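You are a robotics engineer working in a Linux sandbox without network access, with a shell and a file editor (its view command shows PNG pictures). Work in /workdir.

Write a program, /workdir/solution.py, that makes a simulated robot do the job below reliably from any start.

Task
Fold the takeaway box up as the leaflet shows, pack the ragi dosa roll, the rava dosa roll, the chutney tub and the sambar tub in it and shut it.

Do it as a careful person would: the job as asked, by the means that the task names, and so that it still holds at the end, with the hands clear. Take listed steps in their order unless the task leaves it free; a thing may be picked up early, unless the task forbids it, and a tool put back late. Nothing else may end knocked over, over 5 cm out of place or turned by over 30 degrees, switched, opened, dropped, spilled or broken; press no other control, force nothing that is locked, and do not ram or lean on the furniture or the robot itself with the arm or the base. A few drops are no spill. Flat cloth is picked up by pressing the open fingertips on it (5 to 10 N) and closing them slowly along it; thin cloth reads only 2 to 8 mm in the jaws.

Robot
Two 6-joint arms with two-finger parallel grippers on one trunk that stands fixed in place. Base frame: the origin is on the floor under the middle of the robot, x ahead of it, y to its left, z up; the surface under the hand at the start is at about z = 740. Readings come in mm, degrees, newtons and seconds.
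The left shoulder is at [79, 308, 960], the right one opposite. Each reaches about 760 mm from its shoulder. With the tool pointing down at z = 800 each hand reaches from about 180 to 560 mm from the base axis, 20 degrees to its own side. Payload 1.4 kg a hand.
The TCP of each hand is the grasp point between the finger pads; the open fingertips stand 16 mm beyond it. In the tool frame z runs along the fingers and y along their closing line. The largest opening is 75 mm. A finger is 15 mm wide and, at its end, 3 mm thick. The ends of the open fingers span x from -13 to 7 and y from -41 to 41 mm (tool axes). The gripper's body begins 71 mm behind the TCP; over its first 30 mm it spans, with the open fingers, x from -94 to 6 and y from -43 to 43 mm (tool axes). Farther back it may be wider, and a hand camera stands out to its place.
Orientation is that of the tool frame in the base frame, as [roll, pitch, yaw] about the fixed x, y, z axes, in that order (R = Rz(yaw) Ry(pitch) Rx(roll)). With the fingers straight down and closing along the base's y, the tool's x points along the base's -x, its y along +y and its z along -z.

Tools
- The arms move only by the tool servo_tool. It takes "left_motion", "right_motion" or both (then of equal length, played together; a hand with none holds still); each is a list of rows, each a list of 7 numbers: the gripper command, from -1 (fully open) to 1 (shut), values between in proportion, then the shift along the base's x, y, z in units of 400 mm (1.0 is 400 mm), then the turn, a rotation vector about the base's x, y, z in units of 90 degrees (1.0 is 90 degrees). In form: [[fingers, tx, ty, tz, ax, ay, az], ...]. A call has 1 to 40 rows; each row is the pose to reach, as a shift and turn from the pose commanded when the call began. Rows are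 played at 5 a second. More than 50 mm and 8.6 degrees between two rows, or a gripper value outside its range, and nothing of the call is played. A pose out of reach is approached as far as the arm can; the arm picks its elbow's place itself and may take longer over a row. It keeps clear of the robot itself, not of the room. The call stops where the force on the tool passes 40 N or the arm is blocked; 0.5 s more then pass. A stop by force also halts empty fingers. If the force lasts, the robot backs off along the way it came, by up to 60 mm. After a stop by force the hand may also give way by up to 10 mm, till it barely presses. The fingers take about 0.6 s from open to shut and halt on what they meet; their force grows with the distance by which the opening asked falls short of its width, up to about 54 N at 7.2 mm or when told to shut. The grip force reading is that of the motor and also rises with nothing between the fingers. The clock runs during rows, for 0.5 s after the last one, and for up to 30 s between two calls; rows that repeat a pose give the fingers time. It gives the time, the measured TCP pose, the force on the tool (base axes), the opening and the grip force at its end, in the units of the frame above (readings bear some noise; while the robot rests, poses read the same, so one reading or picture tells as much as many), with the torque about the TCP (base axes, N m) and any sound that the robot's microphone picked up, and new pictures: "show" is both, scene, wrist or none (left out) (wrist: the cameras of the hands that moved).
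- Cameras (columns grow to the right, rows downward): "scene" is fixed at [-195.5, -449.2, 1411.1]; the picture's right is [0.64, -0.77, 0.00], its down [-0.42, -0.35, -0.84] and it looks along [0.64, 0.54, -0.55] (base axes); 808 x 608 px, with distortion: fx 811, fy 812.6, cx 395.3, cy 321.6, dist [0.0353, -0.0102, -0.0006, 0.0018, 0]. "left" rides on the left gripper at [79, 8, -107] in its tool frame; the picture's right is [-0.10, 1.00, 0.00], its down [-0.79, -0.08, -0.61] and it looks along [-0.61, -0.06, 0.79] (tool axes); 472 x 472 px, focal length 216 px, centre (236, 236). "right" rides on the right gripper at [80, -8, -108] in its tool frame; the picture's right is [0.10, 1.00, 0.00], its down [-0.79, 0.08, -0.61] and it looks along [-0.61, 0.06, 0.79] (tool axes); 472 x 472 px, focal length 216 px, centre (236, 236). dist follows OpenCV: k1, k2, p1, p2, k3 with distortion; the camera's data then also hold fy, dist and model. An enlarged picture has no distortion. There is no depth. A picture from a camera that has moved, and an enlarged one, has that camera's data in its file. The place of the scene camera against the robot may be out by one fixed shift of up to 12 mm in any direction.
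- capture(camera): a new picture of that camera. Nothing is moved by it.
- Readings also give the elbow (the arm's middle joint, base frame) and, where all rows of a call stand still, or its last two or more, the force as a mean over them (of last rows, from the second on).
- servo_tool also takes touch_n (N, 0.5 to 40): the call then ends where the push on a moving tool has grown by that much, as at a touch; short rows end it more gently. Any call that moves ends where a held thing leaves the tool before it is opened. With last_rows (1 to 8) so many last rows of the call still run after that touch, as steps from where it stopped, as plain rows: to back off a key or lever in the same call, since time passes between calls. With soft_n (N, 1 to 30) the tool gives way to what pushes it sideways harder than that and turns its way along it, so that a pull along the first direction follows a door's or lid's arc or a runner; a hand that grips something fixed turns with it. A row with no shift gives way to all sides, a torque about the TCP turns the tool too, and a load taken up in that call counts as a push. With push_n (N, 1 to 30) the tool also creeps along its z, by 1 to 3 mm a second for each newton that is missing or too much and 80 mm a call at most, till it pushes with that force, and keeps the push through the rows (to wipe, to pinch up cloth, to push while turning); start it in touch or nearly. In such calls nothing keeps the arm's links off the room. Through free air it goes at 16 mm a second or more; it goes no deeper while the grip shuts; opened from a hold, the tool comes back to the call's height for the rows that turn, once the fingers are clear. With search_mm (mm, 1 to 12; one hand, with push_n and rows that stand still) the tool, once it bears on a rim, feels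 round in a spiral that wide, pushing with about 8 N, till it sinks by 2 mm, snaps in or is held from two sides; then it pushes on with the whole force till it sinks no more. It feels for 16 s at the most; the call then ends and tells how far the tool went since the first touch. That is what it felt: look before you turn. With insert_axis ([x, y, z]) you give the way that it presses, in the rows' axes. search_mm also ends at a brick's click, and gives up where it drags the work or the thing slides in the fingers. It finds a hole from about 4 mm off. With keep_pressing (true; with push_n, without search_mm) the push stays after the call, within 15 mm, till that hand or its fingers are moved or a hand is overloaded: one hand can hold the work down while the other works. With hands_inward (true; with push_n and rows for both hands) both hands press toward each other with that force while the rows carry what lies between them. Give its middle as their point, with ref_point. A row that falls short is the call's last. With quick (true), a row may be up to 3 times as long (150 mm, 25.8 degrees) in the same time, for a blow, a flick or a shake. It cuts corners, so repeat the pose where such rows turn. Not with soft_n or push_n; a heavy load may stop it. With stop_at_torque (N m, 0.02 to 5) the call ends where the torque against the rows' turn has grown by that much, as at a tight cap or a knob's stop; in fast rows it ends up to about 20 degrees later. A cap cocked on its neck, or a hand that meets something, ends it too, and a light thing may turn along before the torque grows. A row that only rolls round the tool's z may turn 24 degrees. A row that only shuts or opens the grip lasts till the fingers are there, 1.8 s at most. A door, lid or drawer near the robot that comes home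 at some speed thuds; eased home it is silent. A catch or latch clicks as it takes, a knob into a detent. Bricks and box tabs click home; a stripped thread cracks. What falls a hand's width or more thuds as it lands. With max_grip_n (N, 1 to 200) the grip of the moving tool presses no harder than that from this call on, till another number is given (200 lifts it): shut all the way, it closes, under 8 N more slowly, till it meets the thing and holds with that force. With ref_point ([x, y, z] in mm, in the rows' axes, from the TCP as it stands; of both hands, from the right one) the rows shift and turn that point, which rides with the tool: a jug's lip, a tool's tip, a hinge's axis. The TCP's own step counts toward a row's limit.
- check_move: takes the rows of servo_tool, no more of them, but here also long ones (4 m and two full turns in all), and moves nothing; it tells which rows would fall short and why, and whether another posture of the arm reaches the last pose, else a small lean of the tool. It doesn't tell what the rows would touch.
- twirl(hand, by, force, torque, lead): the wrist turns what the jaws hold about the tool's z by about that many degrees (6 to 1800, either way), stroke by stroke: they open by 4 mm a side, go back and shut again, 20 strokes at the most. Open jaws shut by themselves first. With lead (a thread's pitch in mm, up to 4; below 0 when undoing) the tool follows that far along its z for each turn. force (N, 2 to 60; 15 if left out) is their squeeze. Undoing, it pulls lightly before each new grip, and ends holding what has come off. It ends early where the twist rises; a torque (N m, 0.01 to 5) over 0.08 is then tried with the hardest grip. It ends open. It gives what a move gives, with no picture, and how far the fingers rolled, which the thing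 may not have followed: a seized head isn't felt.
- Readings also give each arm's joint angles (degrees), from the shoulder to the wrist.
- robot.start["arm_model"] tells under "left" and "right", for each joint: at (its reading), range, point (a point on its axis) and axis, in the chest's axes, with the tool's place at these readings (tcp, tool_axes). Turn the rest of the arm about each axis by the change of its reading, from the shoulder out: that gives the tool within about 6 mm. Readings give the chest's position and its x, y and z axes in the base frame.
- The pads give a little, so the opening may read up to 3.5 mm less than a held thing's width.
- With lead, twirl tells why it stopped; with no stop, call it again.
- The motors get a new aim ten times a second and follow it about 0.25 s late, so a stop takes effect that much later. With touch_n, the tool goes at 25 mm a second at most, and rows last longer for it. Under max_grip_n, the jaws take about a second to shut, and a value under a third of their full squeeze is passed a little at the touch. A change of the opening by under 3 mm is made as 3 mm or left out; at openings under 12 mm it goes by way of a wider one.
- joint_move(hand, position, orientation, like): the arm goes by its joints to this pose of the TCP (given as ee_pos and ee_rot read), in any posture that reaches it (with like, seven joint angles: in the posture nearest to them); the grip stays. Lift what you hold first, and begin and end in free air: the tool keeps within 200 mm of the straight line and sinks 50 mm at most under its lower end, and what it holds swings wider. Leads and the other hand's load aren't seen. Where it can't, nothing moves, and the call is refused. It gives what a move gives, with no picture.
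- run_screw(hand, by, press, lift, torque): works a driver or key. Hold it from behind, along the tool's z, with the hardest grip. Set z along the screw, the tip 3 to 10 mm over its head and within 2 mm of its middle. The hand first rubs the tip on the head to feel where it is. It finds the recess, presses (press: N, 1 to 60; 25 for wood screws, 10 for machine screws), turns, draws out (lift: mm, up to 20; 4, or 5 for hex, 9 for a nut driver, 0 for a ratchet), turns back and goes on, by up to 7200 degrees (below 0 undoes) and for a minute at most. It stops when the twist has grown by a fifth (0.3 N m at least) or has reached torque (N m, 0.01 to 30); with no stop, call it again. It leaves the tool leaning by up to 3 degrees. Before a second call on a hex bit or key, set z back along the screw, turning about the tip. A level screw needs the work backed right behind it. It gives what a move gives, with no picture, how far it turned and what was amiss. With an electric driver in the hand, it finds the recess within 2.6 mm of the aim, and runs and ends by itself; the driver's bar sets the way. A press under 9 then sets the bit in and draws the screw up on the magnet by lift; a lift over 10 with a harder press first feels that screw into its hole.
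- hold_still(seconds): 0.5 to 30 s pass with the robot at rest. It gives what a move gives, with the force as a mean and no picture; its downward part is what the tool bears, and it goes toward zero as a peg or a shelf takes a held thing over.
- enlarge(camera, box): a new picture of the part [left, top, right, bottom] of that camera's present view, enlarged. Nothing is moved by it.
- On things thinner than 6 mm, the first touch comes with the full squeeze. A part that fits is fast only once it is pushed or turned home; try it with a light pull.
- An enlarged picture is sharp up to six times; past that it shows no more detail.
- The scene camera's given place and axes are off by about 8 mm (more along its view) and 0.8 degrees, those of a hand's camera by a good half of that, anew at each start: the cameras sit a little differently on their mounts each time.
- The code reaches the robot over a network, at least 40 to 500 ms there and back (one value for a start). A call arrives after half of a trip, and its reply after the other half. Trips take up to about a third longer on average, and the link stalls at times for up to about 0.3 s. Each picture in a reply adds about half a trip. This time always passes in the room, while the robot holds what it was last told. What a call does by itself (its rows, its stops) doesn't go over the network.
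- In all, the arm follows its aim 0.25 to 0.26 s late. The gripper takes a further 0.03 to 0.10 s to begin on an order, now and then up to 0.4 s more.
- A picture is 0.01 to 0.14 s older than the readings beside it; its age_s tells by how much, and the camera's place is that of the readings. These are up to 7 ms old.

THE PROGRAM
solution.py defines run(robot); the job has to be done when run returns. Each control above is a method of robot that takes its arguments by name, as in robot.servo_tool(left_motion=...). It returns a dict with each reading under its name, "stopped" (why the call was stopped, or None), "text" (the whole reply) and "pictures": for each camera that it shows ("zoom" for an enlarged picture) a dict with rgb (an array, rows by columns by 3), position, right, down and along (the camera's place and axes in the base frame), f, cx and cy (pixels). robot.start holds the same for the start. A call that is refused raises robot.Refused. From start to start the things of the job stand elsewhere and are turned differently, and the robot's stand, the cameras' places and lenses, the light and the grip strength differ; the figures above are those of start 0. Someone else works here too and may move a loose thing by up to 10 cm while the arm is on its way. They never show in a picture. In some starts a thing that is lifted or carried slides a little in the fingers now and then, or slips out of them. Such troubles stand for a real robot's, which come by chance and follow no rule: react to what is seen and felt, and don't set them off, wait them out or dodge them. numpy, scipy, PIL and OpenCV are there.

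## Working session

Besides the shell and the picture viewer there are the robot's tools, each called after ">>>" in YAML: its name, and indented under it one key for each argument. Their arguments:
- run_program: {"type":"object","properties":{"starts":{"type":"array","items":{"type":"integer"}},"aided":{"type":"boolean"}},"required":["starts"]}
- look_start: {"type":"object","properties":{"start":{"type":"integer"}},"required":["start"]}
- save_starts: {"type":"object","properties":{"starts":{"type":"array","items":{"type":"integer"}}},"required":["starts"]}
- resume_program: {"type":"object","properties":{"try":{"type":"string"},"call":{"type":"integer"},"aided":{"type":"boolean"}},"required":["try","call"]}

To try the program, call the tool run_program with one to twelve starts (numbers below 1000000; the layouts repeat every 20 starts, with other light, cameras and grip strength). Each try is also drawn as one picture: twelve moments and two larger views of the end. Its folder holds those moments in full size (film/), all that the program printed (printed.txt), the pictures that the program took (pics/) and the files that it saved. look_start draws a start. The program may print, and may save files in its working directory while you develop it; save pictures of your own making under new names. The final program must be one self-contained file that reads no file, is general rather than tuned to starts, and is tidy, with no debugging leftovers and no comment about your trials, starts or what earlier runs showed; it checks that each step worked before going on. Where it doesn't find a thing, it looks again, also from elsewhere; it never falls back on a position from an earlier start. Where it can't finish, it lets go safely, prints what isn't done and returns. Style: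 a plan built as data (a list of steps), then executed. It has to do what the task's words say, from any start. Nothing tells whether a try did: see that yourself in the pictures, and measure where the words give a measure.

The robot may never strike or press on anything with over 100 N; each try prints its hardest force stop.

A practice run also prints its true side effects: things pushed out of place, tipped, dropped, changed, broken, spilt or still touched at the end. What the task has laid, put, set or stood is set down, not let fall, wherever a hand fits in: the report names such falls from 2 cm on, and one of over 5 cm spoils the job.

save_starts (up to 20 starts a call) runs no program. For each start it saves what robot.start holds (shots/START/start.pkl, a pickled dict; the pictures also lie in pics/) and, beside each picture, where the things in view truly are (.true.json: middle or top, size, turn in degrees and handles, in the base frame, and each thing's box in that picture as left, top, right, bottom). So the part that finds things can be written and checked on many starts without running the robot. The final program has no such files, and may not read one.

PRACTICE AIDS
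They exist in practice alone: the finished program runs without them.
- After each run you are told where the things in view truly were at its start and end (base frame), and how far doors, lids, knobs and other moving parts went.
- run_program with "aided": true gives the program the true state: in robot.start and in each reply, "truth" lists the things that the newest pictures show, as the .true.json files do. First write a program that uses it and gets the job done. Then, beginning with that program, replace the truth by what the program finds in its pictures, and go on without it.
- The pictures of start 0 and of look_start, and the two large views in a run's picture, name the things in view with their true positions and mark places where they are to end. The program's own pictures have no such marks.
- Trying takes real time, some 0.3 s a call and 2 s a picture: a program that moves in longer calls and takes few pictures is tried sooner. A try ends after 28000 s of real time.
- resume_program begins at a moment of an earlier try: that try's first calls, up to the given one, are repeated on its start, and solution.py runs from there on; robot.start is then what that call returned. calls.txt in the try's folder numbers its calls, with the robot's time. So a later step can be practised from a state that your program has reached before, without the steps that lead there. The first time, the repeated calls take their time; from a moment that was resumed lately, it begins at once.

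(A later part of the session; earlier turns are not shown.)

```bash
cd /workdir && sed -n 1,420p s/f_ops.py
```

```text
# ----------------------------------------------------------- moving the box

def glide(box, goal, lags=(1, 1, 1)):
    """Poses (x, y, yaw) from where the box stands to a goal; what has a greater lag changes later on the way."""
    change = np.array([*(goal[:2] - box.origin[:2]), wrap(goal[2] - box.yaw)])
    count = int(max(norm(change[:2]) / 18, abs(change[2]) / 5) * max(lags) ** 0.5) + 2
    return box.place + np.linspace(0, 1, count)[:, None] ** lags * change


def way_round(cell, box, goal, least, straight):
    """The lags of a glide that leaves the box so much room, or None."""
    for lags in [(1, 1, 1)] + [(4, 1, 4), (1, 1, 4), (4, 1, 1), (4, 4, 1), (1, 4, 1), (1, 4, 4)] * (not straight):
        if cell.free(box, glide(box, goal, lags)).min() >= least:
            return lags
    return None


class Carry:
    """Slide the box over the table by one of its standing walls."""

    def __init__(self, cell, box, goal, lags):
        self.cell, self.goal, self.lags = cell, goal, lags
        walls = [(f"{side} side", v) for side in SIDES.values() for v in (0, -35, 35) if box.angles[f"{side} side"] > 65]
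        if box.angles["inner wall"] > 80:
            walls += [("front wall", u) for u in (0, -35, 35)]
        motion = [box.change_to(box.moved(*pose))[::-1] for pose in glide(box, goal, lags)]
        self.grip = WallGrip(cell, box, HANDS, walls, motion)
        self.margin = self.grip.margin

    def run(self):
        cell, grip = self.cell, self.grip
        grip.take()
        changes = [cell.box.change_to(cell.box.moved(*pose)) for pose in glide(cell.box, self.goal, self.lags)]
        cell.arms.go(grip.hand, *((spin @ grip.tip + shift + UP, spin @ grip.R) for shift, spin in changes), rest=1)
        cell.box = cell.box.moved(*self.goal)
        grip.let_go()


class Drag:
    """Slide the flat blank over the table under the fingertips; it cannot be turned this way."""
    WEIGHT = 12.0

    def __init__(self, cell, box, goal):
        self.cell, self.goal, self.shift = cell, goal, np.array([*(goal[:2] - box.origin[:2]), 0])
        self.tip = box.at(0, 60, CARD)
        R, lean = fan((0, 15, 28))
        options = []
        for hand in HANDS:
            margin = np.minimum.reduce([body(hand, self.tip + offset + UP * z, R, 0)[1]
                                        for offset in (0, self.shift) for z in (-10, 90)])
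            score = np.minimum(margin, 40) - 0.5 * lean
            options.append((score.max(), margin[np.argmax(score)], hand, R[np.argmax(score)]))
        _, self.margin, self.hand, self.R = max(options, key=lambda option: option[0])

    def run(self):
        cell, arms, hand = self.cell, self.cell.arms, self.hand
        cell.travel(hand, self.tip + UP * 90, self.R, 0)
        cell.confirm(hand)
        arms.go(hand, (self.tip + UP * 8,), step=20)
        arms.go(hand, pushing(hand, self.tip - UP * 2, self.R, -5 * UP), step=5, rest=1)
        start = arms.pose(hand)[0]
        force = self.WEIGHT * (0.45 * unit(self.shift) - UP)
        shares = np.linspace(0, 1, int(norm(self.shift) / 14) + 2)
        arms.go(hand, pushing(hand, start, self.R, -self.WEIGHT * UP),
                *(pushing(hand, start + self.shift * k, self.R, force) for k in shares), step=15, rest=1)
        end = arms.pose(hand)[0]
        cell.box = cell.box.moved(*(cell.box.origin + end - start)[:2], cell.box.yaw)
        arms.go(hand, (end, self.R), (end + UP * 10,), (end + UP * 90,), step=16)


def arrange(cell, plan, wanted):
    """Plan a piece of work, after bringing the box as near to a wanted (x, y, yaw) as suits it."""
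    for attempt in range(4):
        box, poses, cost = cell.box, cell.box.place[None], [0]
        flat = max(box.angles["left side"], box.angles["right side"]) < 65
        least = min(15, cell.free(box, poses)[0] - 2)
        if wanted is not None:
            x, y, yaw = (wanted[0], -wanted[1], 180 - wanted[2]) if cell.mirrored else wanted
            yaws = [box.yaw] if flat else yaw + np.arange(-50, 51, 10)
            others = np.array(list(itertools.product(x + np.arange(-80, 121, 20), y + np.arange(-240, 241, 20), yaws)))
            poses = np.vstack([poses, others[cell.free(box, others) > max(least, 8)]])
            cost = np.hypot(norm((poses[:, :2] - [x, y]) * [1.5, 1]), 3 * wrap(poses[:, 2] - yaw))
            cost[0] -= 60 + 100 * attempt
        best = (0, None, None, None)
        for rank, index in enumerate(np.argsort(cost)[:500]):
            if rank > 160 and best[0] > 5:
                break
            work, part = plan(box.moved(*poses[index]))
            margin, shift = work.margin + (4 if index == 0 else 0), None
            if index and margin > best[0]:
                lags = way_round(cell, box, poses[index], min(least, 6), flat)
                if lags is None:
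                    continue
                shift = Drag(cell, box, poses[index]) if flat else Carry(cell, box, poses[index], lags)
                margin = min(margin, shift.margin + 6)
            if margin > best[0]:
                best = (margin, work, part, shift)
            if margin >= GOOD:
                break
        margin, work, part, shift = best
        note("arrange", part, box.place, float(margin), shift and shift.goal, quiet=True)
        if work is None:
            break
        if shift:
            shift.run()
            cell.park()
        if not (shift and flat):
            return work, part
        cell.survey()
    raise Trouble("there is no place for the box where the hands can do this")


# ----------------------------------------------------------------- folding

class SideFold:
    """Pry a side wall off the table by its edge and press it right over, so that it springs back upright."""
    KEY_ROWS = [(-62, 90, 8, OPEN, 0, 0), (-62, 0, 8, OPEN, 0, 0), (-52, 0, 8, OPEN, 13, 0), (-30, 35, 8, OPEN, 9, 0),
                (0, 45, 8, 40, 6, 0), (46, 15, 8, 25, 4, -20)]

    def __init__(self, cell, box, name):
        self.cell, self.name, self.margin = cell, name, -100.0
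        s = self.s = signs(name)[0]
        self.ears = [f"{SIDES[s]} {end} ear" for end in ENDS.values()]
        self.loose = [{name: range(0, 111, 4)}] + [{ear: range(-80, 31, 5)} for ear in self.ears]
        tree, options = cell.tree(), []
        for hand, v, camera in itertools.product(HANDS, (0, -25, 25, -50, 50), (1, -1)):
            lane = Lane(cell, hand, box.at(s * SIDE_U, v), -s * box.U, camera)
            work, margin = lane.judge(self.KEY_ROWS, tree)
            on_table = lane.point(-75, 0)[0] - cell.table_edge
            options.append((min(margin, on_table + 10), v, lane, work))
        for margin, v, lane, work in sorted(options, key=lambda option: -min(option[0], 40))[:6]:
            if margin <= max(self.margin, 0):
                continue
            holder = OTHER[lane.hand]
            toward = np.sign((SHOULDER[holder] - box.origin) @ box.V)
            spots = [(s * u, v + toward * dv) for u, dv in ((0, 30), (0, 42), (-12, 42), (0, 54)) if abs(v + toward * dv) < 85]
            hold = Hold(cell, box, holder, spots, work, 20, push=lane.inward * 8)
            if min(margin, hold.margin) > self.margin:
                self.margin, self.lane, self.hold, self.v = min(margin, hold.margin), lane, hold, v
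            if self.margin > 28:
                break

    def press_edge(self, angle, push):
        """Bring the pad against the wall's edge; tells where that edge is."""
        lane = self.lane
        height, down = max(WALL * sin(angle) - 9, 0), -3 * (angle < 10)
        lane.stroke([(-WALL * cos(angle) - 12, height + z, 8, OPEN, 0, down) for z in (3, 0)], step=14, rest=1)
        lane.put(-WALL * cos(angle), height, 8, OPEN, (3, down))
        for share in (0.55, 1):
            x = lane.where()[0]
            deeper = 1.2 * (angle < 10 and x > -WALL - 7)  # the pad is to bite at the very bottom of the edge
            lane.put(x, height - deeper, 8, OPEN, (push * share, down), step=14)
            if lane.where()[0] > 16 - WALL * cos(angle):
                self.back_off()
                raise Trouble("the finger rode over the wall's edge")
        return lane.where()[0]

    def back_off(self):
        x, z = self.lane.where()
        self.lane.stroke([(x, z + 3, 8, OPEN, 0, 0), (-67, max(z + 3, 20), 8, OPEN, 0, 0)], step=20)

    def pry(self):
        """A brisk lift by friction, after which the edge stays clear of the table."""
        x = self.press_edge(0, 13)
        rows = [(x + WALL * (1 - cos(a)), WALL * sin(a), 8, OPEN, 13, lift) for a, lift in ((5, 3), (13, 3), (22, 2), (30, 1))]
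        self.lane.stroke(rows + rows[-1:] + [(x, 27, 8, OPEN, 0, 0), (-66, 22, 8, OPEN, 0, 0)], step=22)

    def lift(self, start):
        """Carry the edge up by friction till the wall is steep enough to be pushed."""
        lane = self.lane
        x = self.press_edge(start, 12)
        for before, angle in itertools.pairwise([start] + [a for a in (25, 42) if a > start]):
            lane.put(lane.where()[0] + WALL * (cos(before) - cos(angle)), WALL * sin(angle) - 8, 8, OPEN, (12, 0))
            if lane.where()[0] > x + WALL * (cos(start) - cos(angle)) + 28:
                self.back_off()
                raise Trouble("the finger slipped off the wall's edge")

    def run(self):
        cell, lane = self.cell, self.lane
        self.hold.down()
        cell.travel(lane.hand, *lane.pose(-62, 90, 8, OPEN), OPEN)
        cell.confirm(lane.hand)
        lane.crease, lane.inward, lane.hold = cell.box.at(self.s * SIDE_U, self.v), -self.s * cell.box.U, self.hold
        lane.feel_table(-64, 8, OPEN)
        angle = cell.box.angles[self.name]
        if angle < 7:
            self.pry()
            angle = 9
        if angle < 42:
            self.lift(angle)
        for a in (55, 75, 95, 112, 126):
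            lane.track(-44 * cos(a) - 1.5, 44 * sin(a), 8, OPEN if a < 80 else 40, (0, -4), (9, 2))
        for x, z in ((36, 33), (43, 26), (46, 19), (46, 14), (46, 14)):
            lane.track(x, z, 8, 25, (2, -20), (4, 0))
        for a in (150, 125, 105, 88):
            lane.put(-45 * cos(a) - 3, 45 * sin(a) + 2, 8, 25)
        lane.put(-12, 46, 8, 45)
        lane.put(-12, 90, 8, 45, step=25)
        cell.box = cell.box.folded({self.name: 90, **dict.fromkeys(self.ears, -40)})
        self.hold.off()


class GripFold:
    """Grip a panel, turn it far over its crease, bring it back to square and let go."""

    def __init__(self, cell, box, name, goal, grips, schedules, spots, weight):
        """grips: (point, tool axes) on the flat panel; schedules: first and last angles of the other creases."""
        self.cell, self.name, self.margin = cell, name, -100.0
        self.loose = [{other: box.angles[other] + np.arange(-24, 25, 4) for other in schedules[0]}, {name: range(-60, 121, 4)}]
        start, clutter, options = box.angles[name], cell.tree(), []
        for schedule, ahead in itertools.product(schedules, (0, 14)):
            angles = np.r_[np.arange(start + ahead, goal - 4, 8), goal]
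            states = [{other: first + (last - first) * k for other, (first, last) in schedule.items()} | {name: angle}
                      for angle, k in zip(angles, np.linspace(0, 1, len(angles)))]
            frames = self.frames(box, states)
            for hand, grip in itertools.product(HANDS, grips):
                tips, R = self.poses(frames, grip)
                balls, margin = body(hand, tips, R, CARD)
                before, ready = body(hand, tips[0] - np.outer((0, 50), R[0, :, 2]), R[[0, 0]], 48)
                margin = np.minimum.accumulate(np.minimum(margin + 8, 2 * clearance(balls, clutter)))
                count = np.sum(margin > GOOD) - 1
                if ready.min() > 4 and count > 2 and angles[count - 1] > min(start + 60, goal - 13):
                    least = min(margin[count], ready.min() + 10)
                    score = angles[count - 1] + min(least, 30) - 0.3 * ahead
                    options.append((score, least, hand, grip, states[:count], np.concatenate([balls[:count + 1:2], before])))
        for _, margin, hand, grip, states, work in sorted(options, key=lambda option: -option[0])[:5]:
            hold = Hold(cell, box, OTHER[hand], spots, work, weight, [box.folded(states[1]), box.folded(states[-1])])
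            if min(margin, hold.margin) > self.margin:
                self.margin, self.hand, self.grip, self.states, self.hold = min(margin, hold.margin), hand, grip, states, hold
            if self.margin >= GOOD:
                break

    def frames(self, box, states):
        """The panel as it stands now, turned as in the first state; then the panel in each state."""
        frames = [box.folded(state).frame(self.name) for state in states]
        return [(*box.frame(self.name), frames[0][1])] + [(shift, axes, axes) for shift, axes in frames]

    @staticmethod
    def poses(frames, grip):
        shifts, axes, facing = map(np.array, zip(*frames))
        return shifts + axes[..., :2] @ grip[0], facing @ grip[1]

    def way(self, states):
        return list(zip(*self.poses(self.frames(self.cell.box, states), self.grip)))

    def run(self):
        cell, arms, hand, name = self.cell, self.cell.arms, self.hand, self.name
        self.hold.down()
        tip, R = self.way(self.states)[0]
        cell.travel(hand, tip - 50 * R[:, 2], R, 48)
        cell.confirm(hand, *self.states[0])
        over, first, *way = self.way(self.states)
        arms.go(hand, over, (None, None, 16), first, step=18, rest=1)
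        arms.go(hand, (None, None, 0), rest=3)
        if not 0.8 < arms.width(hand) < 7:
            raise Trouble(f"the {name} is not in the jaws")
        note(name, hand, self.states[0], self.states[-1], self.margin, true_angles(), quiet=True)
        arms.go(hand, *way, step=15, rest=8)
        note("  top", arms.width(hand), true_angles(), quiet=True)
        settled = max(0.62 * (self.states[-1][name] - 12), self.states[0][name])
        back = [state for state in self.states[::-1] if state[name] > settled + 3]
        back.append({**(back or self.states)[-1], name: settled})
        way = self.way(back)[1:]
        arms.go(hand, *way, step=15)
        arms.go(hand, (None, None, 30), rest=3)
        tip, R = way[-1]
        arms.go(hand, (tip - 55 * R[:, 2],), step=20)
        cell.box = cell.box.folded({name: settled})
        self.hold.off()


def ear_fold(cell, box, name):
    s, t = signs(name)
    down = np.array([-s, 0.0, 0])
    grips = [(np.array([s * (SIDE_U + 32), t * (EAR_V + 40 + 4 * camera)]), aim(down, np.array([0, t * camera, 0.0])))
             for camera in (1, -1)]
    spots = [(s * u, t * v) for u, v in ((0, -20), (-25, -20), (0, -50), (-30, -50), (-40, 30))]
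    return GripFold(cell, box, name, 163, grips, [{f"{SIDES[s]} side": (90, 90)}], spots, 12)


def wing_fold(cell, box, name):
    s = signs(name)[0]
    out, down = np.array([s, 0.0, 0]), np.array([0, -1.0, 0])
    grips = [(np.array([s * (WING_U + 33), 296.0]), aim(mix(down, -out, slant), camera * out))
             for camera, slant in ((1, 20), (1, 30), (-1, 5))]
    a, b = box.angles["back wall"], box.angles["lid"]
    schedules = [{"back wall": (a + first, a + last), "lid": (b + first / 2, b + last / 2)}
                 for first, last in ((0, 0), (0, 20), (14, 20), (14, 36))]
    spots = [(-s * u, v) for u, v in ((40, -30), (55, -50), (20, -55), (55, 0))]
    return GripFold(cell, box, name, 150, grips, schedules, spots, 16)


def flap_fold(cell, box, name):
    down, across = np.array([0, -1.0, 0]), np.array([1.0, 0, 0])
    grips = [(np.array([camera * u, FLAP_V + 22]), aim(mix(down, across, -0.6 * camera * u), camera * across))
             for camera in (1, -1) for u in (0, 25, 40)]  # off the middle, the fingers' broad side faces away from the wing
    a, b = box.angles["back wall"], box.angles["lid"]
    schedules = [{"back wall": (a + first, a - last), "lid": (b + first / 2, b - last / 2)}
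                 for first in (0, 20) for last in (4, 10)]
    spots = [(u, v) for u in (-55, 55) for v in (-50, 0, 50)]
    return GripFold(cell, box, name, 124, grips, schedules, spots, 18)


class FrontFold:
    """Raise the front wall, roll the inner wall over the ears and press its tabs home."""
    KEY_ROWS = [(-135, 60, 50, 0, 0, 0), (-135, 8, 50, 0, 0, 0), (-60, 24, 50, 0, 6, 0), (-3, 48, 35, 0, 6, 0),
                (-30, 45, 35, 52, 4, -6), (0, 22, 0, 30, 8, -8), (0, 11, 0, 30, 8, -15), (3, 54, 0, 0, 0, -22)]
    RAISING = [(-84, 23, 50), (-72, 21, 50), (-60, 16, 50), (-50, 15, 50), (-42, 17, 50), (-36, 28, 47), (-28, 36, 43),
               (-19, 41, 38), (-11, 45, 35), (-7, 48, 35)]
    ROLLING = [(-8, 64, 35, 0), (0, 82, 35, 20), (10, 83, 35, 52), (20, 78, 35, 52), (28, 68, 33, 52), (32, 57, 30, 52),
               (32, 46, 26, 50), (28, 36, 21, 43)]
    loose = [FRONT_CREASES]

    def __init__(self, cell, box, name):
        self.cell, self.margin = cell, -100.0
        tree = cell.tree()
        tipped = turn(box.U, -2.5)
        raised = [(np.eye(3), 0 * UP), (tipped, box.origin - tipped @ box.origin + UP * 38)]
        for hand, u, camera in itertools.product(HANDS, (0, -20, 20), (1, -1)):
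            lane = Lane(cell, hand, box.at(u, -END_V), box.V, camera)
            work, margin = lane.judge(self.KEY_ROWS, tree)
            margin = min(margin, 30 - abs(u) / 4)
            if margin <= max(self.margin, 0):
                continue
            hold = Hold(cell, box, OTHER[hand], [(u, v) for v in (20, 35, 50, 65)], work, 18, push=box.V * 6)
            walls = [(f"{side} side", v) for side in SIDES.values() for v in (-30, 10)]
            grip = WallGrip(cell, box, [OTHER[hand]], walls, raised, work[:3])
            if min(margin, hold.margin, grip.margin) > self.margin:
                self.margin, self.lane, self.u = min(margin, hold.margin, grip.margin), lane, u
                self.hold, self.grip = hold, grip

    def get_under(self):
        """Slip the finger under the front, and tell how far; if that lies flat, the other hand lifts the box for it."""
        cell, lane, grip = self.cell, self.lane, self.grip
        front = np.vstack([cell.box.on(name, PANEL_POINTS[name]) for name in FRONT_CREASES]) - lane.crease
        end = front[np.argmin(front @ lane.inward)]
        entry, flat = min(end @ lane.inward, -104) + 14 + 4 * cell.retries, end[2] < 18
        lane.feel_table(-135, 50, 0)
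        lane.put(-135, 7, 50, 0)
        if flat:
            grip.take()
            tipped = turn(cell.box.U, -2.5) @ grip.R
            cell.arms.go(grip.hand, (grip.tip + UP * 38, tipped), step=10, rest=1)
            lane.put(entry, 7, 50, 0, step=15)
            cell.arms.go(grip.hand, (grip.tip + UP * 9, tipped), step=8)
            grip.let_go()
        before = cell.box
        self.hold.down(sure=SURE / 2 if flat else SURE)  # the box may be propped up on the finger
        shift, spin = before.change_to(cell.box)
        lane.crease, lane.inward = spin @ lane.crease + shift, spin @ lane.inward
        if not flat:
            lane.put(entry, 7, 50, 0, step=15)
        return entry

    def raise_wall(self, entry):
        lane = self.lane
        lane.hold = self.hold
        for x, z, lean in [(entry + 5, 17, 50)] + [row for row in self.RAISING if row[0] > entry + 9]:
            lane.track(x, z, lean, 0, (2, -2), (9, 6))
            if lane.felt()[0] > 12.5:
                lane.put(*lane.where(), lean, 0)
                raise Trouble("the finger jams against the front")
        lane.hold = None

    def run(self):
        cell, lane = self.cell, self.lane
        cell.travel(lane.hand, *lane.pose(-135, 60, 50, 0), 0)
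        cell.confirm(lane.hand)
        lane.crease, lane.inward = cell.box.at(self.u, -END_V), cell.box.V
        self.raise_wall(self.get_under())
        for x, z, lean, width in self.ROLLING:
            lane.track(x, z, lean, width, (0, -9), (4, 1), finger=1)
        for z, lean, width in ((22, 14, 36), (22, 4, 31), (17, 0, 30), (13, 0, 30), (13, 0, 30)):
            lane.track(-3, z, lean, width, (5, -22), (7, -4), rest=1)
        for width in (22, 14, 0, 0):
            lane.put(-2, max(lane.where()[1], 13), 0, width, (4, -3), rest=2)
        if cell.arms.width(lane.hand) > 12:
            raise Trouble("the inner wall does not go down")
        x, z = lane.where() + [cell.arms.width(lane.hand) / 2, 0]
        for sunk, squeeze in enumerate((28, 20, 14, 10)):
            if cell.arms.clicks < 2:
                lane.put(x, z - sunk, 0, 0, (0, -19), rest=2, max_grip_n=squeeze)
        lane.put(x, z, 0, 0)
        lane.put(x - 11, 13, 0, 22, rest=2, max_grip_n=200)
        lane.put(x - 11, 75, 0, 22, step=20)
        lane.put(x, 75, 0, 0, rest=2)
        lane.put(x, 55, 0, 0)
        for push in (5, 12, 18):
            lane.put(x, max(lane.where()[1], 48), 0, 0, (0, -push), rest=2)
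        lane.put(x, 62, 0, 0)
        lane.put(x, 100, 0, 0, step=25)
        note("clicks", cell.arms.clicks, quiet=True)
        if cell.arms.clicks >= 2:
            self.loose = ()
        cell.box = cell.box.folded(dict.fromkeys([*FRONT_CREASES, "left front ear", "right front ear"], 90))
        self.hold.off()


class BackFold:
    """Tilt the tray, set a finger under the lid near its hinge and lower the tray; then push the lid on over."""
    TILT, REACH = 40, 112
    APPROACH = [(-335, 90, 50), (-265, 100, 60), (-190, 115, 68)]
    RAISING = [(40, 36, 72), (32, 42, 70), (22, 48, 68), (11, 54, 66), (0, 60, 62), (0, 72, 58), (0, 84, 55), (0, 95, 52)]
    CLOSING = [(25, 120, 50), (37, 120, 45), (48, 116, 40), (58, 110, 35), (68, 104, 30), (78, 98, 30)]
    loose = [BACK_CREASES]

    def __init__(self, cell, box, name):
        self.cell, self.margin = cell, -100.0
        tree = cell.tree()
        rows = [*self.APPROACH, *(self.raising(*state) for state in self.RAISING), *map(self.closing, self.CLOSING)]
        motion = [self.tilted(box, angle) for angle in (0, self.TILT / 2, self.TILT)]
        for hand, u, camera in itertools.product(HANDS, (0, -25, 25), (1, -1)):
            lane = Lane(cell, hand, box.at(u, END_V), -box.V, camera)
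            work, margin = lane.judge([(*row, 0, 3, 0) for row in rows], tree)
            margin = min(margin, 30 - abs(u) / 4)
            if margin <= max(self.margin, 0):
                continue
            grip = WallGrip(cell, box, [OTHER[hand]], [("front wall", u)], motion, work[:len(rows) - 3])
            if min(margin, grip.margin) > self.margin:
```

```bash
cd /workdir && sed -n 420,800p s/f_ops.py
```

```text
            if min(margin, grip.margin) > self.margin:
                self.margin, self.lane, self.grip, self.u = min(margin, grip.margin), lane, grip, u

    @staticmethod
    def tilted(box, angle):
        spin, pivot = turn(box.U, angle), box.at(0, -END_V)
        return spin, pivot - spin @ pivot

    def raising(self, tilt, rise, lean):
        return (2 * END_V * (1 - cos(tilt)) - self.REACH * cos(rise) - 4, 2 * END_V * sin(tilt) + self.REACH * sin(rise), lean)

    @staticmethod
    def closing(state):
        angle, along, lean = state
        return along * sin(angle) - 2, 56 + along * cos(angle), lean

    def run(self):
        cell, arms, lane, grip = self.cell, self.cell.arms, self.lane, self.grip
        grip.take()
        box = cell.box
        lane.crease, lane.inward = box.at(self.u, END_V), -box.V
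        cell.travel(lane.hand, *lane.pose(*self.APPROACH[0], 0), 0)

        def holder(tilt, push=0 * UP, at=None):
            spin, shift = self.tilted(box, tilt)
            return pushing(grip.hand, spin @ grip.tip + shift, spin @ grip.R, push, at)

        def push(x, z, lean, tilt, rise, newtons):
            force = newtons * mix(UP, lane.inward, rise)
            arms.move({lane.hand: [pushing(lane.hand, *lane.pose(x, z, lean, 0), force)],
                       grip.hand: [holder(tilt, -force, lane.point(x, z))]}, step=20)
            trace(lane, -1)

        arms.go(grip.hand, *(holder(tilt) for tilt in np.linspace(0, self.TILT, 9)), step=20)
        lane.stroke([(*row, 0, 0, 0) for row in self.APPROACH[1:]], step=30)
        for i, (tilt, rise, lean) in enumerate(self.RAISING):
            push(*self.raising(tilt, rise, lean), tilt, rise, min(2 * i, 4))
        for state in self.CLOSING[:2]:
            push(*self.closing(state), 0, 90 + state[0], 3)
        arms.go(grip.hand, (grip.tip, grip.R))
        arms.go(grip.hand, (None, None, 44), rest=2)
        away = grip.tip + UP * 42
        arms.go(grip.hand, (away - box.V * 12,), (away - box.V * 70,), step=15)
        for state in self.CLOSING[2:]:
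            lane.put(*self.closing(state), 0, (1, -3), step=15)
        lane.stroke([(*self.closing(state), 0, 0, -3) for state in self.CLOSING[-2:1:-1]], step=25)
        arms.go(grip.hand, (away - box.V * 12, None, 70), (grip.tip - box.V * 12,), (grip.tip - box.V * 4, None, 0), step=20, rest=3)
        lane.stroke([(x, z, 50, 0, 0, 0) for x, z in ((60, 150), (20, 170), (-30, 175), (-90, 175), (-130, 190))], step=30)
        grip.let_go()
        cell.box = box.folded({"back wall": 43, "lid": 35})


# ----------------------------------------------------------------- packing

PLACES = {"ragi dosa roll": (55, 4), "rava dosa roll": (10, 4), "chutney tub": (-46, 40), "sambar tub": (-46, -33)}


def misplacement(cell, name):
    """How far a thing is from its place in the box, where it leaves room for the rest, the wings and the flap."""
    if name not in cell.packed:
        return 1000.0
    du, dv, yaw = np.subtract(cell.packed[name], (*PLACES[name], 0))
    return max(abs(du) + 70 * abs(sin(yaw)) * ("roll" in name), 0.7 * abs(dv))


class Pack:
    """Take a roll or a tub and set it down at its place in the box; a roll is to lie along v."""
    loose = ()

    def __init__(self, cell, box, name):
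        self.cell, self.name, self.margin, best = cell, name, -100.0, -1e9
        contents = cell.contents(box)
        thing = self.thing = contents.pop(name, None) or cell.things[name]
        self.roll = "roll" in name
        # The jaws never shut on a roll so far as to dent it.
        self.opening, self.closed, self.squeeze = (44 if name in cell.packed else 50, 25.7, 4.5) if self.roll else (72, 0, 9)
        across = thing.yaw + (np.array([0, 180]) if self.roll else np.arange(0, 360, 20))
        placed = box.yaw + (np.array([0, 180]) if self.roll else np.arange(0, 360, 30))
        leans, cants = (0, 12, -12, 24, -24, 33, -33, 40, -40, 46, -46), (0, 12, -12) if self.roll else (0,)
        across, placed, lean, cant = np.array(list(itertools.product(across, placed, leans, cants))).T

        def axes(closing):
            along = heading(closing + 90)
            return aim(mix(mix(-UP, heading(closing), cant), along, lean), along)

        R0, R1 = axes(across), axes(placed)
        height = np.maximum(overhang(R0) + 3 + 25 * np.abs(sin(cant)), 7)
        offset = times(height, UP) + times(8 * np.tan(np.radians(np.abs(lean))), R0[..., 2] * [1, 1, 0])
        pick = thing.foot + offset
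        put = box.at(*PLACES[name], CARD + 1) + np.einsum("nij,nkj,nk->ni", R1, R0, offset)
        tree = cKDTree(np.vstack([cell.clutter(name, "platter"), box.points(without=("base",))]
                                 + [other.points for other in contents.values()]))
        for hand in HANDS:
            margin = 1.5 * inverse(hand, pick, R0)[1] - 12
            for tips, R, width in ((pick, R0, self.opening), (self.stand_off(pick, R0), R0, self.opening),
                                   (pick + UP * 40, R0, self.opening),
                                   *((put + UP * lift, R1, thing.size[0] + 6) for lift in (0, 35, 70))):
                balls, room = body(hand, tips, R, width)
                floor = (balls[:, :, 2] - RADII)[:, BEHIND > 25].min(axis=1) - cell.level
                margin = np.minimum.reduce([margin, room + 12, 3 * clearance(balls, tree) + 12, 3 * floor])
            score = np.minimum(margin, 24) - 0.15 * np.abs(lean) - 0.4 * np.abs(cant)
            i = np.argmax(score)
            if score[i] > best:
                best, self.margin, self.hand = score[i], margin[i], hand
                self.pick, self.put_axes = (pick[i], R0[i]), R1[i]

    @staticmethod
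    def stand_off(tip, R):
        return tip + 30 * (UP - R[..., 2])

    def sight(self, tolerance):
        """Correct the thing's place and the grip by the hand's camera; along a low line of sight that tells little."""
        cell, before, (tip, R), view = self.cell, self.thing, self.pick, self.cell.look(self.hand)
        cell.forget(self.name, before.foot)
        if not cell.spot(self.name, [view], 0.4):
            raise Trouble(f"the {self.name} is not where it was")
        seen = cell.loads()[self.name]
        cell.forget(self.name, seen.foot)
        ray, shift = unit(seen.foot + UP * seen.size[2] - view.eye), seen.foot - before.foot
        ahead = unit(ray * [1, 1, 0])
        shift -= ahead * np.clip(shift @ ahead, -26, 26) * max(1 - (ray[2] / sin(55)) ** 2, 0)
        askew = self.roll * wrap(2 * (seen.yaw - before.yaw)) / 2
        if norm(shift) > tolerance or abs(askew) > 12:
            raise Trouble(f"the {self.name} is not where it was")
        foot, spin = before.foot + shift, turn(UP, askew)
        tip, R = foot + spin @ (tip - before.foot), spin @ R
        nearer = unit(R[:, 0] * [1, 1, 0]) * np.sign(R[:2, 0] @ (SHOULDER[self.hand] - tip)[:2])
        tips = [tip + nearer * k for k in range(0, 25 if self.roll else 10, 3) if inverse(self.hand, tip + nearer * k, R)[1] > 5]
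        if not tips:
            raise Trouble(f"the {self.name} is out of reach")
        self.thing, self.pick = Thing(self.name, *foot[:2], seen.yaw, foot[2]), (tips[0], R)
        return self.pick

    def take(self):
        arms, hand = self.cell.arms, self.hand
        self.cell.travel(hand, self.stand_off(*self.pick), self.pick[1], self.opening)
        for height in (32, 0):
            tip, R = self.sight(10 + height / 2)
            arms.go(hand, (tip + height * (UP - R[:, 2] / 4), R), step=12, rest=1)
        arms.go(hand, (None, None, self.thing.size[0] + 2), rest=2)
        arms.go(hand, (None, None, self.closed), rest=7, max_grip_n=self.squeeze)
        note("  held %.1f %.1f" % (arms.width(hand), arms.grip(hand)), quiet=True)
        self.load = (self.thing.points[::3] - tip) @ R
        if not self.holding():
            raise Trouble(f"the {self.name} is not in the jaws")

    def holding(self):
        return self.cell.arms.grip(self.hand) > 1 and abs(self.cell.arms.width(self.hand) - self.thing.size[0] + 2) < 9

    def set_down(self, tip, R):
        arms, hand = self.cell.arms, self.hand
        with contextlib.suppress(Trouble):
            arms.go(hand, (tip + UP * 12, R), step=15, carrying=True)
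            arms.go(hand, (tip,), step=5, rest=1, carrying=True)
        note("  at %.1f %.1f" % (arms.width(hand), arms.grip(hand)), arms.force(hand, tip), quiet=True)
        arms.go(hand, (None, None, max(arms.width(hand), self.thing.size[0] - 5) + 9), rest=4, max_grip_n=200)
        arms.go(hand, (tip + UP * 70,), step=15)

    def carry(self, tip, R):
        cell = self.cell
        cell.arms.travel(self.hand, tip + UP * 70, R, self.closed, cell.tree(cell.box), cell.level, self.load)
        if not self.holding():
            raise Trouble(f"the {self.name} slipped out of the jaws")

    def run(self):
        cell, arms, hand, box, R = self.cell, self.cell.arms, self.hand, self.cell.box, self.put_axes
        note("pack", self.name, hand, self.margin, self.pick[1][:, 2], self.pick[0] - self.thing.foot, quiet=True)
        self.take()
        tip = box.at(*PLACES[self.name], CARD + 1) + R @ self.pick[1].T @ (self.pick[0] - self.thing.foot)
        try:
            arms.go(hand, (self.pick[0] + UP * 40,), step=12, carrying=True)
            self.carry(tip, R)
            cell.confirm(hand, held=tip + UP * 70 + self.load @ R.T)
        except Trouble:
            if self.holding():
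                self.carry(*self.pick)
                self.set_down(*self.pick)
            else:
                cell.forget(self.name, arms.pose(hand)[0])
            raise
        cell.forget(self.name, box.origin)
        shift, spin = box.change_to(cell.box)
        self.set_down(spin @ tip + shift, spin @ R)


# ---------------------------------------------------------------- shutting

def lid_turn(box):
    return box.angles["back wall"] + box.angles["lid"]


class Clamp:
    """An open hand astride an edge of the lid: one finger on the lid, the other's pad against what hangs from it."""
    AXES = fan((20, 30, 40, 50, 60, 70), range(0, 360, 15), range(0, 360, 10))[0] * [[1], [-1], [-1]]

    def __init__(self, hand, point, away, way, depths, shares):
        """way: (box, tree, gap, above) all along the work; shares: how much the hand may turn along with the lid."""
        self.hand, self.point, self.away = hand, np.array([*point, 0.0]), np.array([*away, 0.0])
        bearing = [state for state, _, gap, _ in way if gap < 0]
        self.middle, self.margin, best = (lid_turn(bearing[0]) + lid_turn(bearing[-1])) / 2, -100.0, (-1e9, None)
        for self.width, self.share in itertools.product((52, 63, 74), shares):
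            self.R = self.AXES
            for state in bearing[0], bearing[-1]:
                R, span = self.axes(state)
                depth = (span + self.pad_end(R, -self.away) - self.pad_end(R, UP))[:, 2] - CARD / 2
                self.R = self.R[(depths[0] < depth) & (span[:, 2] < depths[1]) & (span @ self.away > 0.7 * self.width)
                                & (R[..., 2] @ self.away < -0.25) & (R[:, 2, 2] > 0.25)]
            margin, swept = np.full(len(self.R), 40.0), []
            for state, tree, gap, above in way if len(self.R) else ():
                balls, room = body(hand, *self.pose(state, gap, above), self.width)
                margin = np.minimum.reduce([margin, room + 4, 3 * clearance(balls, tree, True) + 18])
                swept.append(balls)
            aside = swept and swept[-2][:, -10:-3, 1].mean(axis=1) * np.sign(SHOULDER[hand][1])
            for i in np.argsort(-np.minimum(margin, 24) - 0.03 * np.array(aside))[:1]:
                score = min(margin[i], 24) + 0.03 * aside[i]
                if score > best[0]:
                    best = score, (self.R[i], self.width, self.share, margin[i], np.array(swept)[:, i])
        if best[1]:
            self.R, self.width, self.share, self.margin, self.balls = best[1]

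    @staticmethod
    def pad_end(R, way):
        """From the middle of a pad's edge to the end of it that lies foremost in a direction."""
        return times(10 * np.tanh(8 * R[..., 0] @ way) - 3, R[..., 0])

    def axes(self, state):
        """The tool's axes, and the line from the finger on the lid to the other, in the lid's frame."""
        R = turn([1, 0, 0], (self.share - 1) * (lid_turn(state) - self.middle)) @ self.R
        return R, times(self.width * np.sign(R[..., 1] @ self.away), R[..., 1])

    def pose(self, state, gap, above=0):
        """The pose with one finger so high over the lid and the other so far outside the crease."""
        (R, span), (shift, axes) = self.axes(state), state.frame("lid")
        tip = self.point + gap * self.away - self.pad_end(R, -self.away) - span / 2
        tip[..., 2] = span[..., 2] / 2 - self.pad_end(R, UP)[..., 2] - CARD / 2 - above
        return shift + tip @ axes.T, axes @ R

    def row(self, state, gap, above=0, push=0):
        return (*pushing(self.hand, *self.pose(state, gap, above), state.frame("lid")[1] @ self.away * -push), self.width)

    def swung(self, swing, state, gap, above=0):
        """A row turned by a rotation vector about the finger on the lid."""
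        (tip, R), axes = self.pose(state, gap, above), state.frame("lid")[1]
        spin, half = Rotation.from_rotvec(swing, degrees=True).as_matrix(), axes @ self.axes(state)[1] / 2
        return tip - half + spin @ half + self.pad_end(R, axes[:, 2]) - self.pad_end(spin @ R, axes[:, 2]), spin @ R, self.width

    def short(self, arms, state, gap):
        """How far the hand stays outside a pose, and how far back along its fingers."""
        tip, R = self.pose(state, gap)
        miss = arms.pose(self.hand)[0] - tip
        return miss @ state.frame("lid")[1] @ self.away, -miss @ R[:, 2]


class Lower:
    """Lower the lid with both hands holding the wings in, till the wings are between the sides."""
    SINKING = [(76, 43), (83, 46), (88, 51), (90, 58), (90, 66)]
    SLIDE = 14.0  # how far the lid draws the box along
    SWINGS = np.array(list(itertools.product(range(-40, 41, 10), repeat=3)))
    loose = LID_CREASES

    def __init__(self, cell, box, name):
        self.cell, self.clamps = cell, []
        rising, sinking = self.states(box)
        way = [(rising[-1], 34, 24), (rising[-1], 24, 0), (sinking[0], -7, 0), (sinking[2], -7, 0), (sinking[-1], -7, 0),
               (sinking[-1], 30, 30)]
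        way = [(state, cell.tree(state), gap, above) for state, gap, above in way]
        for hand in HANDS:
            side = int(np.sign(box.U[1] * SHOULDER[hand][1])) or 1
            self.clamps.append(Clamp(hand, (side * WING_U, LID_V + 124), (side, 0), way, (23, 40), (0, 0.35)))
            self.margin = min(clamp.margin for clamp in self.clamps)
            if self.margin <= 0:
                return
        _, margin, self.swing, self.first = max((self.lifting(clamp, rising) for clamp in self.clamps), key=lambda way: way[0])
        self.margin = min(self.margin, margin, max(Shut(cell, sinking[-1], name).margin, 0) + 6,
                          *(arm_gap(self.clamps[0].balls[i], self.clamps[1].balls[i]) + 14 for i in (-4, -3, -2)))

    def lifting(self, clamp, rising):
        """How a hand had best be turned at first to reach behind the lid, which leans away: score, margin, turn, clamp."""
        margin = np.full(len(self.SWINGS), 40.0)
        for share, state, gap, above in [(1, rising[0], 34, 24), *zip((1, 0.75, 0.5), rising, [24] * 3, [8] * 3)]:
            balls, room = body(clamp.hand, *clamp.swung(share * self.SWINGS, state, gap, above))
            margin = np.minimum.reduce([margin, room + 4, 3 * clearance(balls, self.cell.tree(state)) + 18])
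        score = np.minimum(margin, 20) - 0.15 * norm(self.SWINGS)
        return score.max(), margin[np.argmax(score)], self.SWINGS[np.argmax(score)], clamp

    def states(self, box):
        """The box on the lid's way up to where the wings are squeezed in, and on its way down from there."""
        first = np.array([box.angles["back wall"], box.angles["lid"]])
        lid = np.clip(first[1] + 9, 40, 50)
        rising = [box.folded({"back wall": a, "lid": b}) for a, b in np.linspace(first, (max(108 - lid, first[0]), lid), 5)]
        inside = rising[-1].folded({f"{side} lid wing": 100 for side in SIDES.values()})
        return rising, [inside] + [inside.moved(*(box.origin - k * self.SLIDE * box.V)[:2], box.yaw).folded({"back wall": a, "lid": b})
                                   for k, (a, b) in zip(np.linspace(0, 1, len(self.SINKING)), self.SINKING)]

    def run(self):
        cell, arms, first = self.cell, self.cell.arms, self.first
        second = next(clamp for clamp in self.clamps if clamp is not first)
        note("lower", self.margin, first.hand, self.swing, *[(c.hand, c.width, c.share, c.R.round(2).T.tolist()) for c in self.clamps], quiet=True)
        cell.travel(first.hand, *first.swung(self.swing, cell.box, 34, 24))
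        cell.confirm(first.hand, "back wall", "lid")
        rising = self.states(cell.box)[0]
        arms.go(first.hand, first.swung(self.swing, cell.box, 34, 20), first.swung(self.swing, cell.box, 24, 10),
                *(first.swung(self.swing * (1 - i / 4), state, 24) for i, state in enumerate(rising)), step=15)
        cell.box = rising[-1]
        cell.travel(second.hand, *second.row(cell.box, 34, 24))
        cell.confirm(second.hand)
        sinking = self.states(rising[0].moved(*cell.box.place))[1]
        arms.go(second.hand, second.row(cell.box, 24, 8), step=15)
        arms.move({c.hand: [c.row(sinking[0], 20)] for c in self.clamps}, step=7)
        arms.move({c.hand: [c.row(sinking[0], -7, 0, 7)] for c in self.clamps}, rest=1)  # briskly, or the pads creep off
        for state in sinking:
            arms.move({c.hand: [c.row(state, -7, 0, 7)] for c in self.clamps}, step=10, rest=1)
            note("down", true_angles(), TRUTH.get("takeaway box", {}).get("centre"), state.place, *[np.array(c.short(arms, state, -7)) for c in self.clamps], quiet=True)
            if min(c.short(arms, state, -7)[1] for c in self.clamps) > 6:
                break
        arms.move({c.hand: [c.row(state, 8), c.row(state, 22, 12), c.row(state, 30, 30)] for c in self.clamps}, step=10)
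        cell.box = state.folded({"back wall": 87, "lid": 60, "left lid wing": 89, "right lid wing": 89})


class Shut:
    """One hand stands behind the box while the other tucks the flap in and presses the lid home."""
    loose = LID_CREASES

    def __init__(self, cell, box, name):
        self.cell, self.margin = cell, -100.0
        way = [(box, 30, 30), (self.state(box, 69, box.angles["lid flap"]), 28, 0), (self.state(box, 69), -12, 0),
               (self.state(box, 81), -12, 0), (self.state(box, 81), 10, 40)]
        way = [(state, cell.tree(state), gap, above) for state, gap, above in way]
        for u, hand in itertools.product((0, -30, 30), HANDS):
            clamp = Clamp(hand, (u, FLAP_V), (0, 1), way, (20, 28), (1,))
            if clamp.margin > max(self.margin, 0):
                hold = Hold(cell, box, OTHER[hand], [(u, END_V + CARD)], clamp.balls, 12, facing=-box.V)
                if min(clamp.margin, hold.margin) > self.margin:
                    self.margin, self.clamp, self.hold = min(clamp.margin, hold.margin), clamp, hold
            if self.margin >= GOOD:
                break

    @staticmethod
    def state(box, lid, flap=110):
        return box.folded({"back wall": 90, "lid": lid, "lid flap": flap})

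    def tuck(self):
        """Bend the flap in and lower it behind the front wall; where it lands on the wall, bend it farther."""
        arms, clamp, box = self.cell.arms, self.clamp, self.cell.box
        start, high = self.state(box, max(lid_turn(box) - 89, 69)), self.state(box, 69)
        arms.go(clamp.hand, clamp.row(box, 28, 12), clamp.row(start, 28), step=10, rest=1)
        for gap, push in ((-11, 7), (-15, 10), (-19, 13)):
            arms.go(clamp.hand, clamp.row(start, gap / 2, 0, push / 2), clamp.row(high, gap, 0, push), step=6, rest=2)
            for start in [self.state(box, lid) for lid in (73, 77, 79, 81)]:
                note("in", true_angles(), TRUTH.get("takeaway box", {}).get("centre"), np.array(clamp.short(arms, start, gap)), quiet=True)
                arms.go(clamp.hand, clamp.row(start, gap, 0, push), step=6, rest=1)
                if clamp.short(arms, start, gap)[1] > 5:
                    break
            else:
                note("in", true_angles(), TRUTH.get("takeaway box", {}).get("centre"), np.array(clamp.short(arms, start, gap)), quiet=True)
                return arms.go(clamp.hand, clamp.row(start, 0), clamp.row(start, 10, 6), clamp.row(start, 10, 30), step=8)
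        raise Trouble("the flap does not go in")

    def run(self):
        cell, arms, clamp, hand = self.cell, self.cell.arms, self.clamp, self.clamp.hand
        note("shut", self.margin, hand, clamp.point, clamp.width, clamp.R.round(2).T.tolist(), self.hold.R[:, 2].round(2).tolist(), quiet=True)
        self.hold.down()
        cell.travel(hand, *clamp.row(cell.box, 30, 30))
        cell.confirm(hand, "back wall", "lid", "lid flap")
        if lid_turn(cell.box) < 171 or cell.box.angles["lid flap"] < 67:
            self.tuck()
        R = clamp.pose(self.state(cell.box, 81), 0)[1]
        cell.box = self.state(cell.box, 90, 90)
        spot = cell.box.on("lid", (clamp.point[0], FLAP_V - 35)) + UP * (CARD / 2 + overhang(R))
        arms.go(hand, (spot + UP * 45, R, 0), rest=3)
        note("off", true_angles(), TRUTH.get("takeaway box", {}).get("centre"), quiet=True)
        arms.go(hand, (spot + UP * 8,), pushing(hand, spot, R, -5 * UP), step=6, rest=2)
        note("home", true_angles(), TRUTH.get("takeaway box", {}).get("centre"), arms.pose(hand)[0] - spot, quiet=True)
        arms.go(hand, (spot + UP * 5, R), (spot + UP * 60,), step=12)
        self.hold.off()
        note("free", true_angles(), TRUTH.get("takeaway box", {}).get("centre"), quiet=True)
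```

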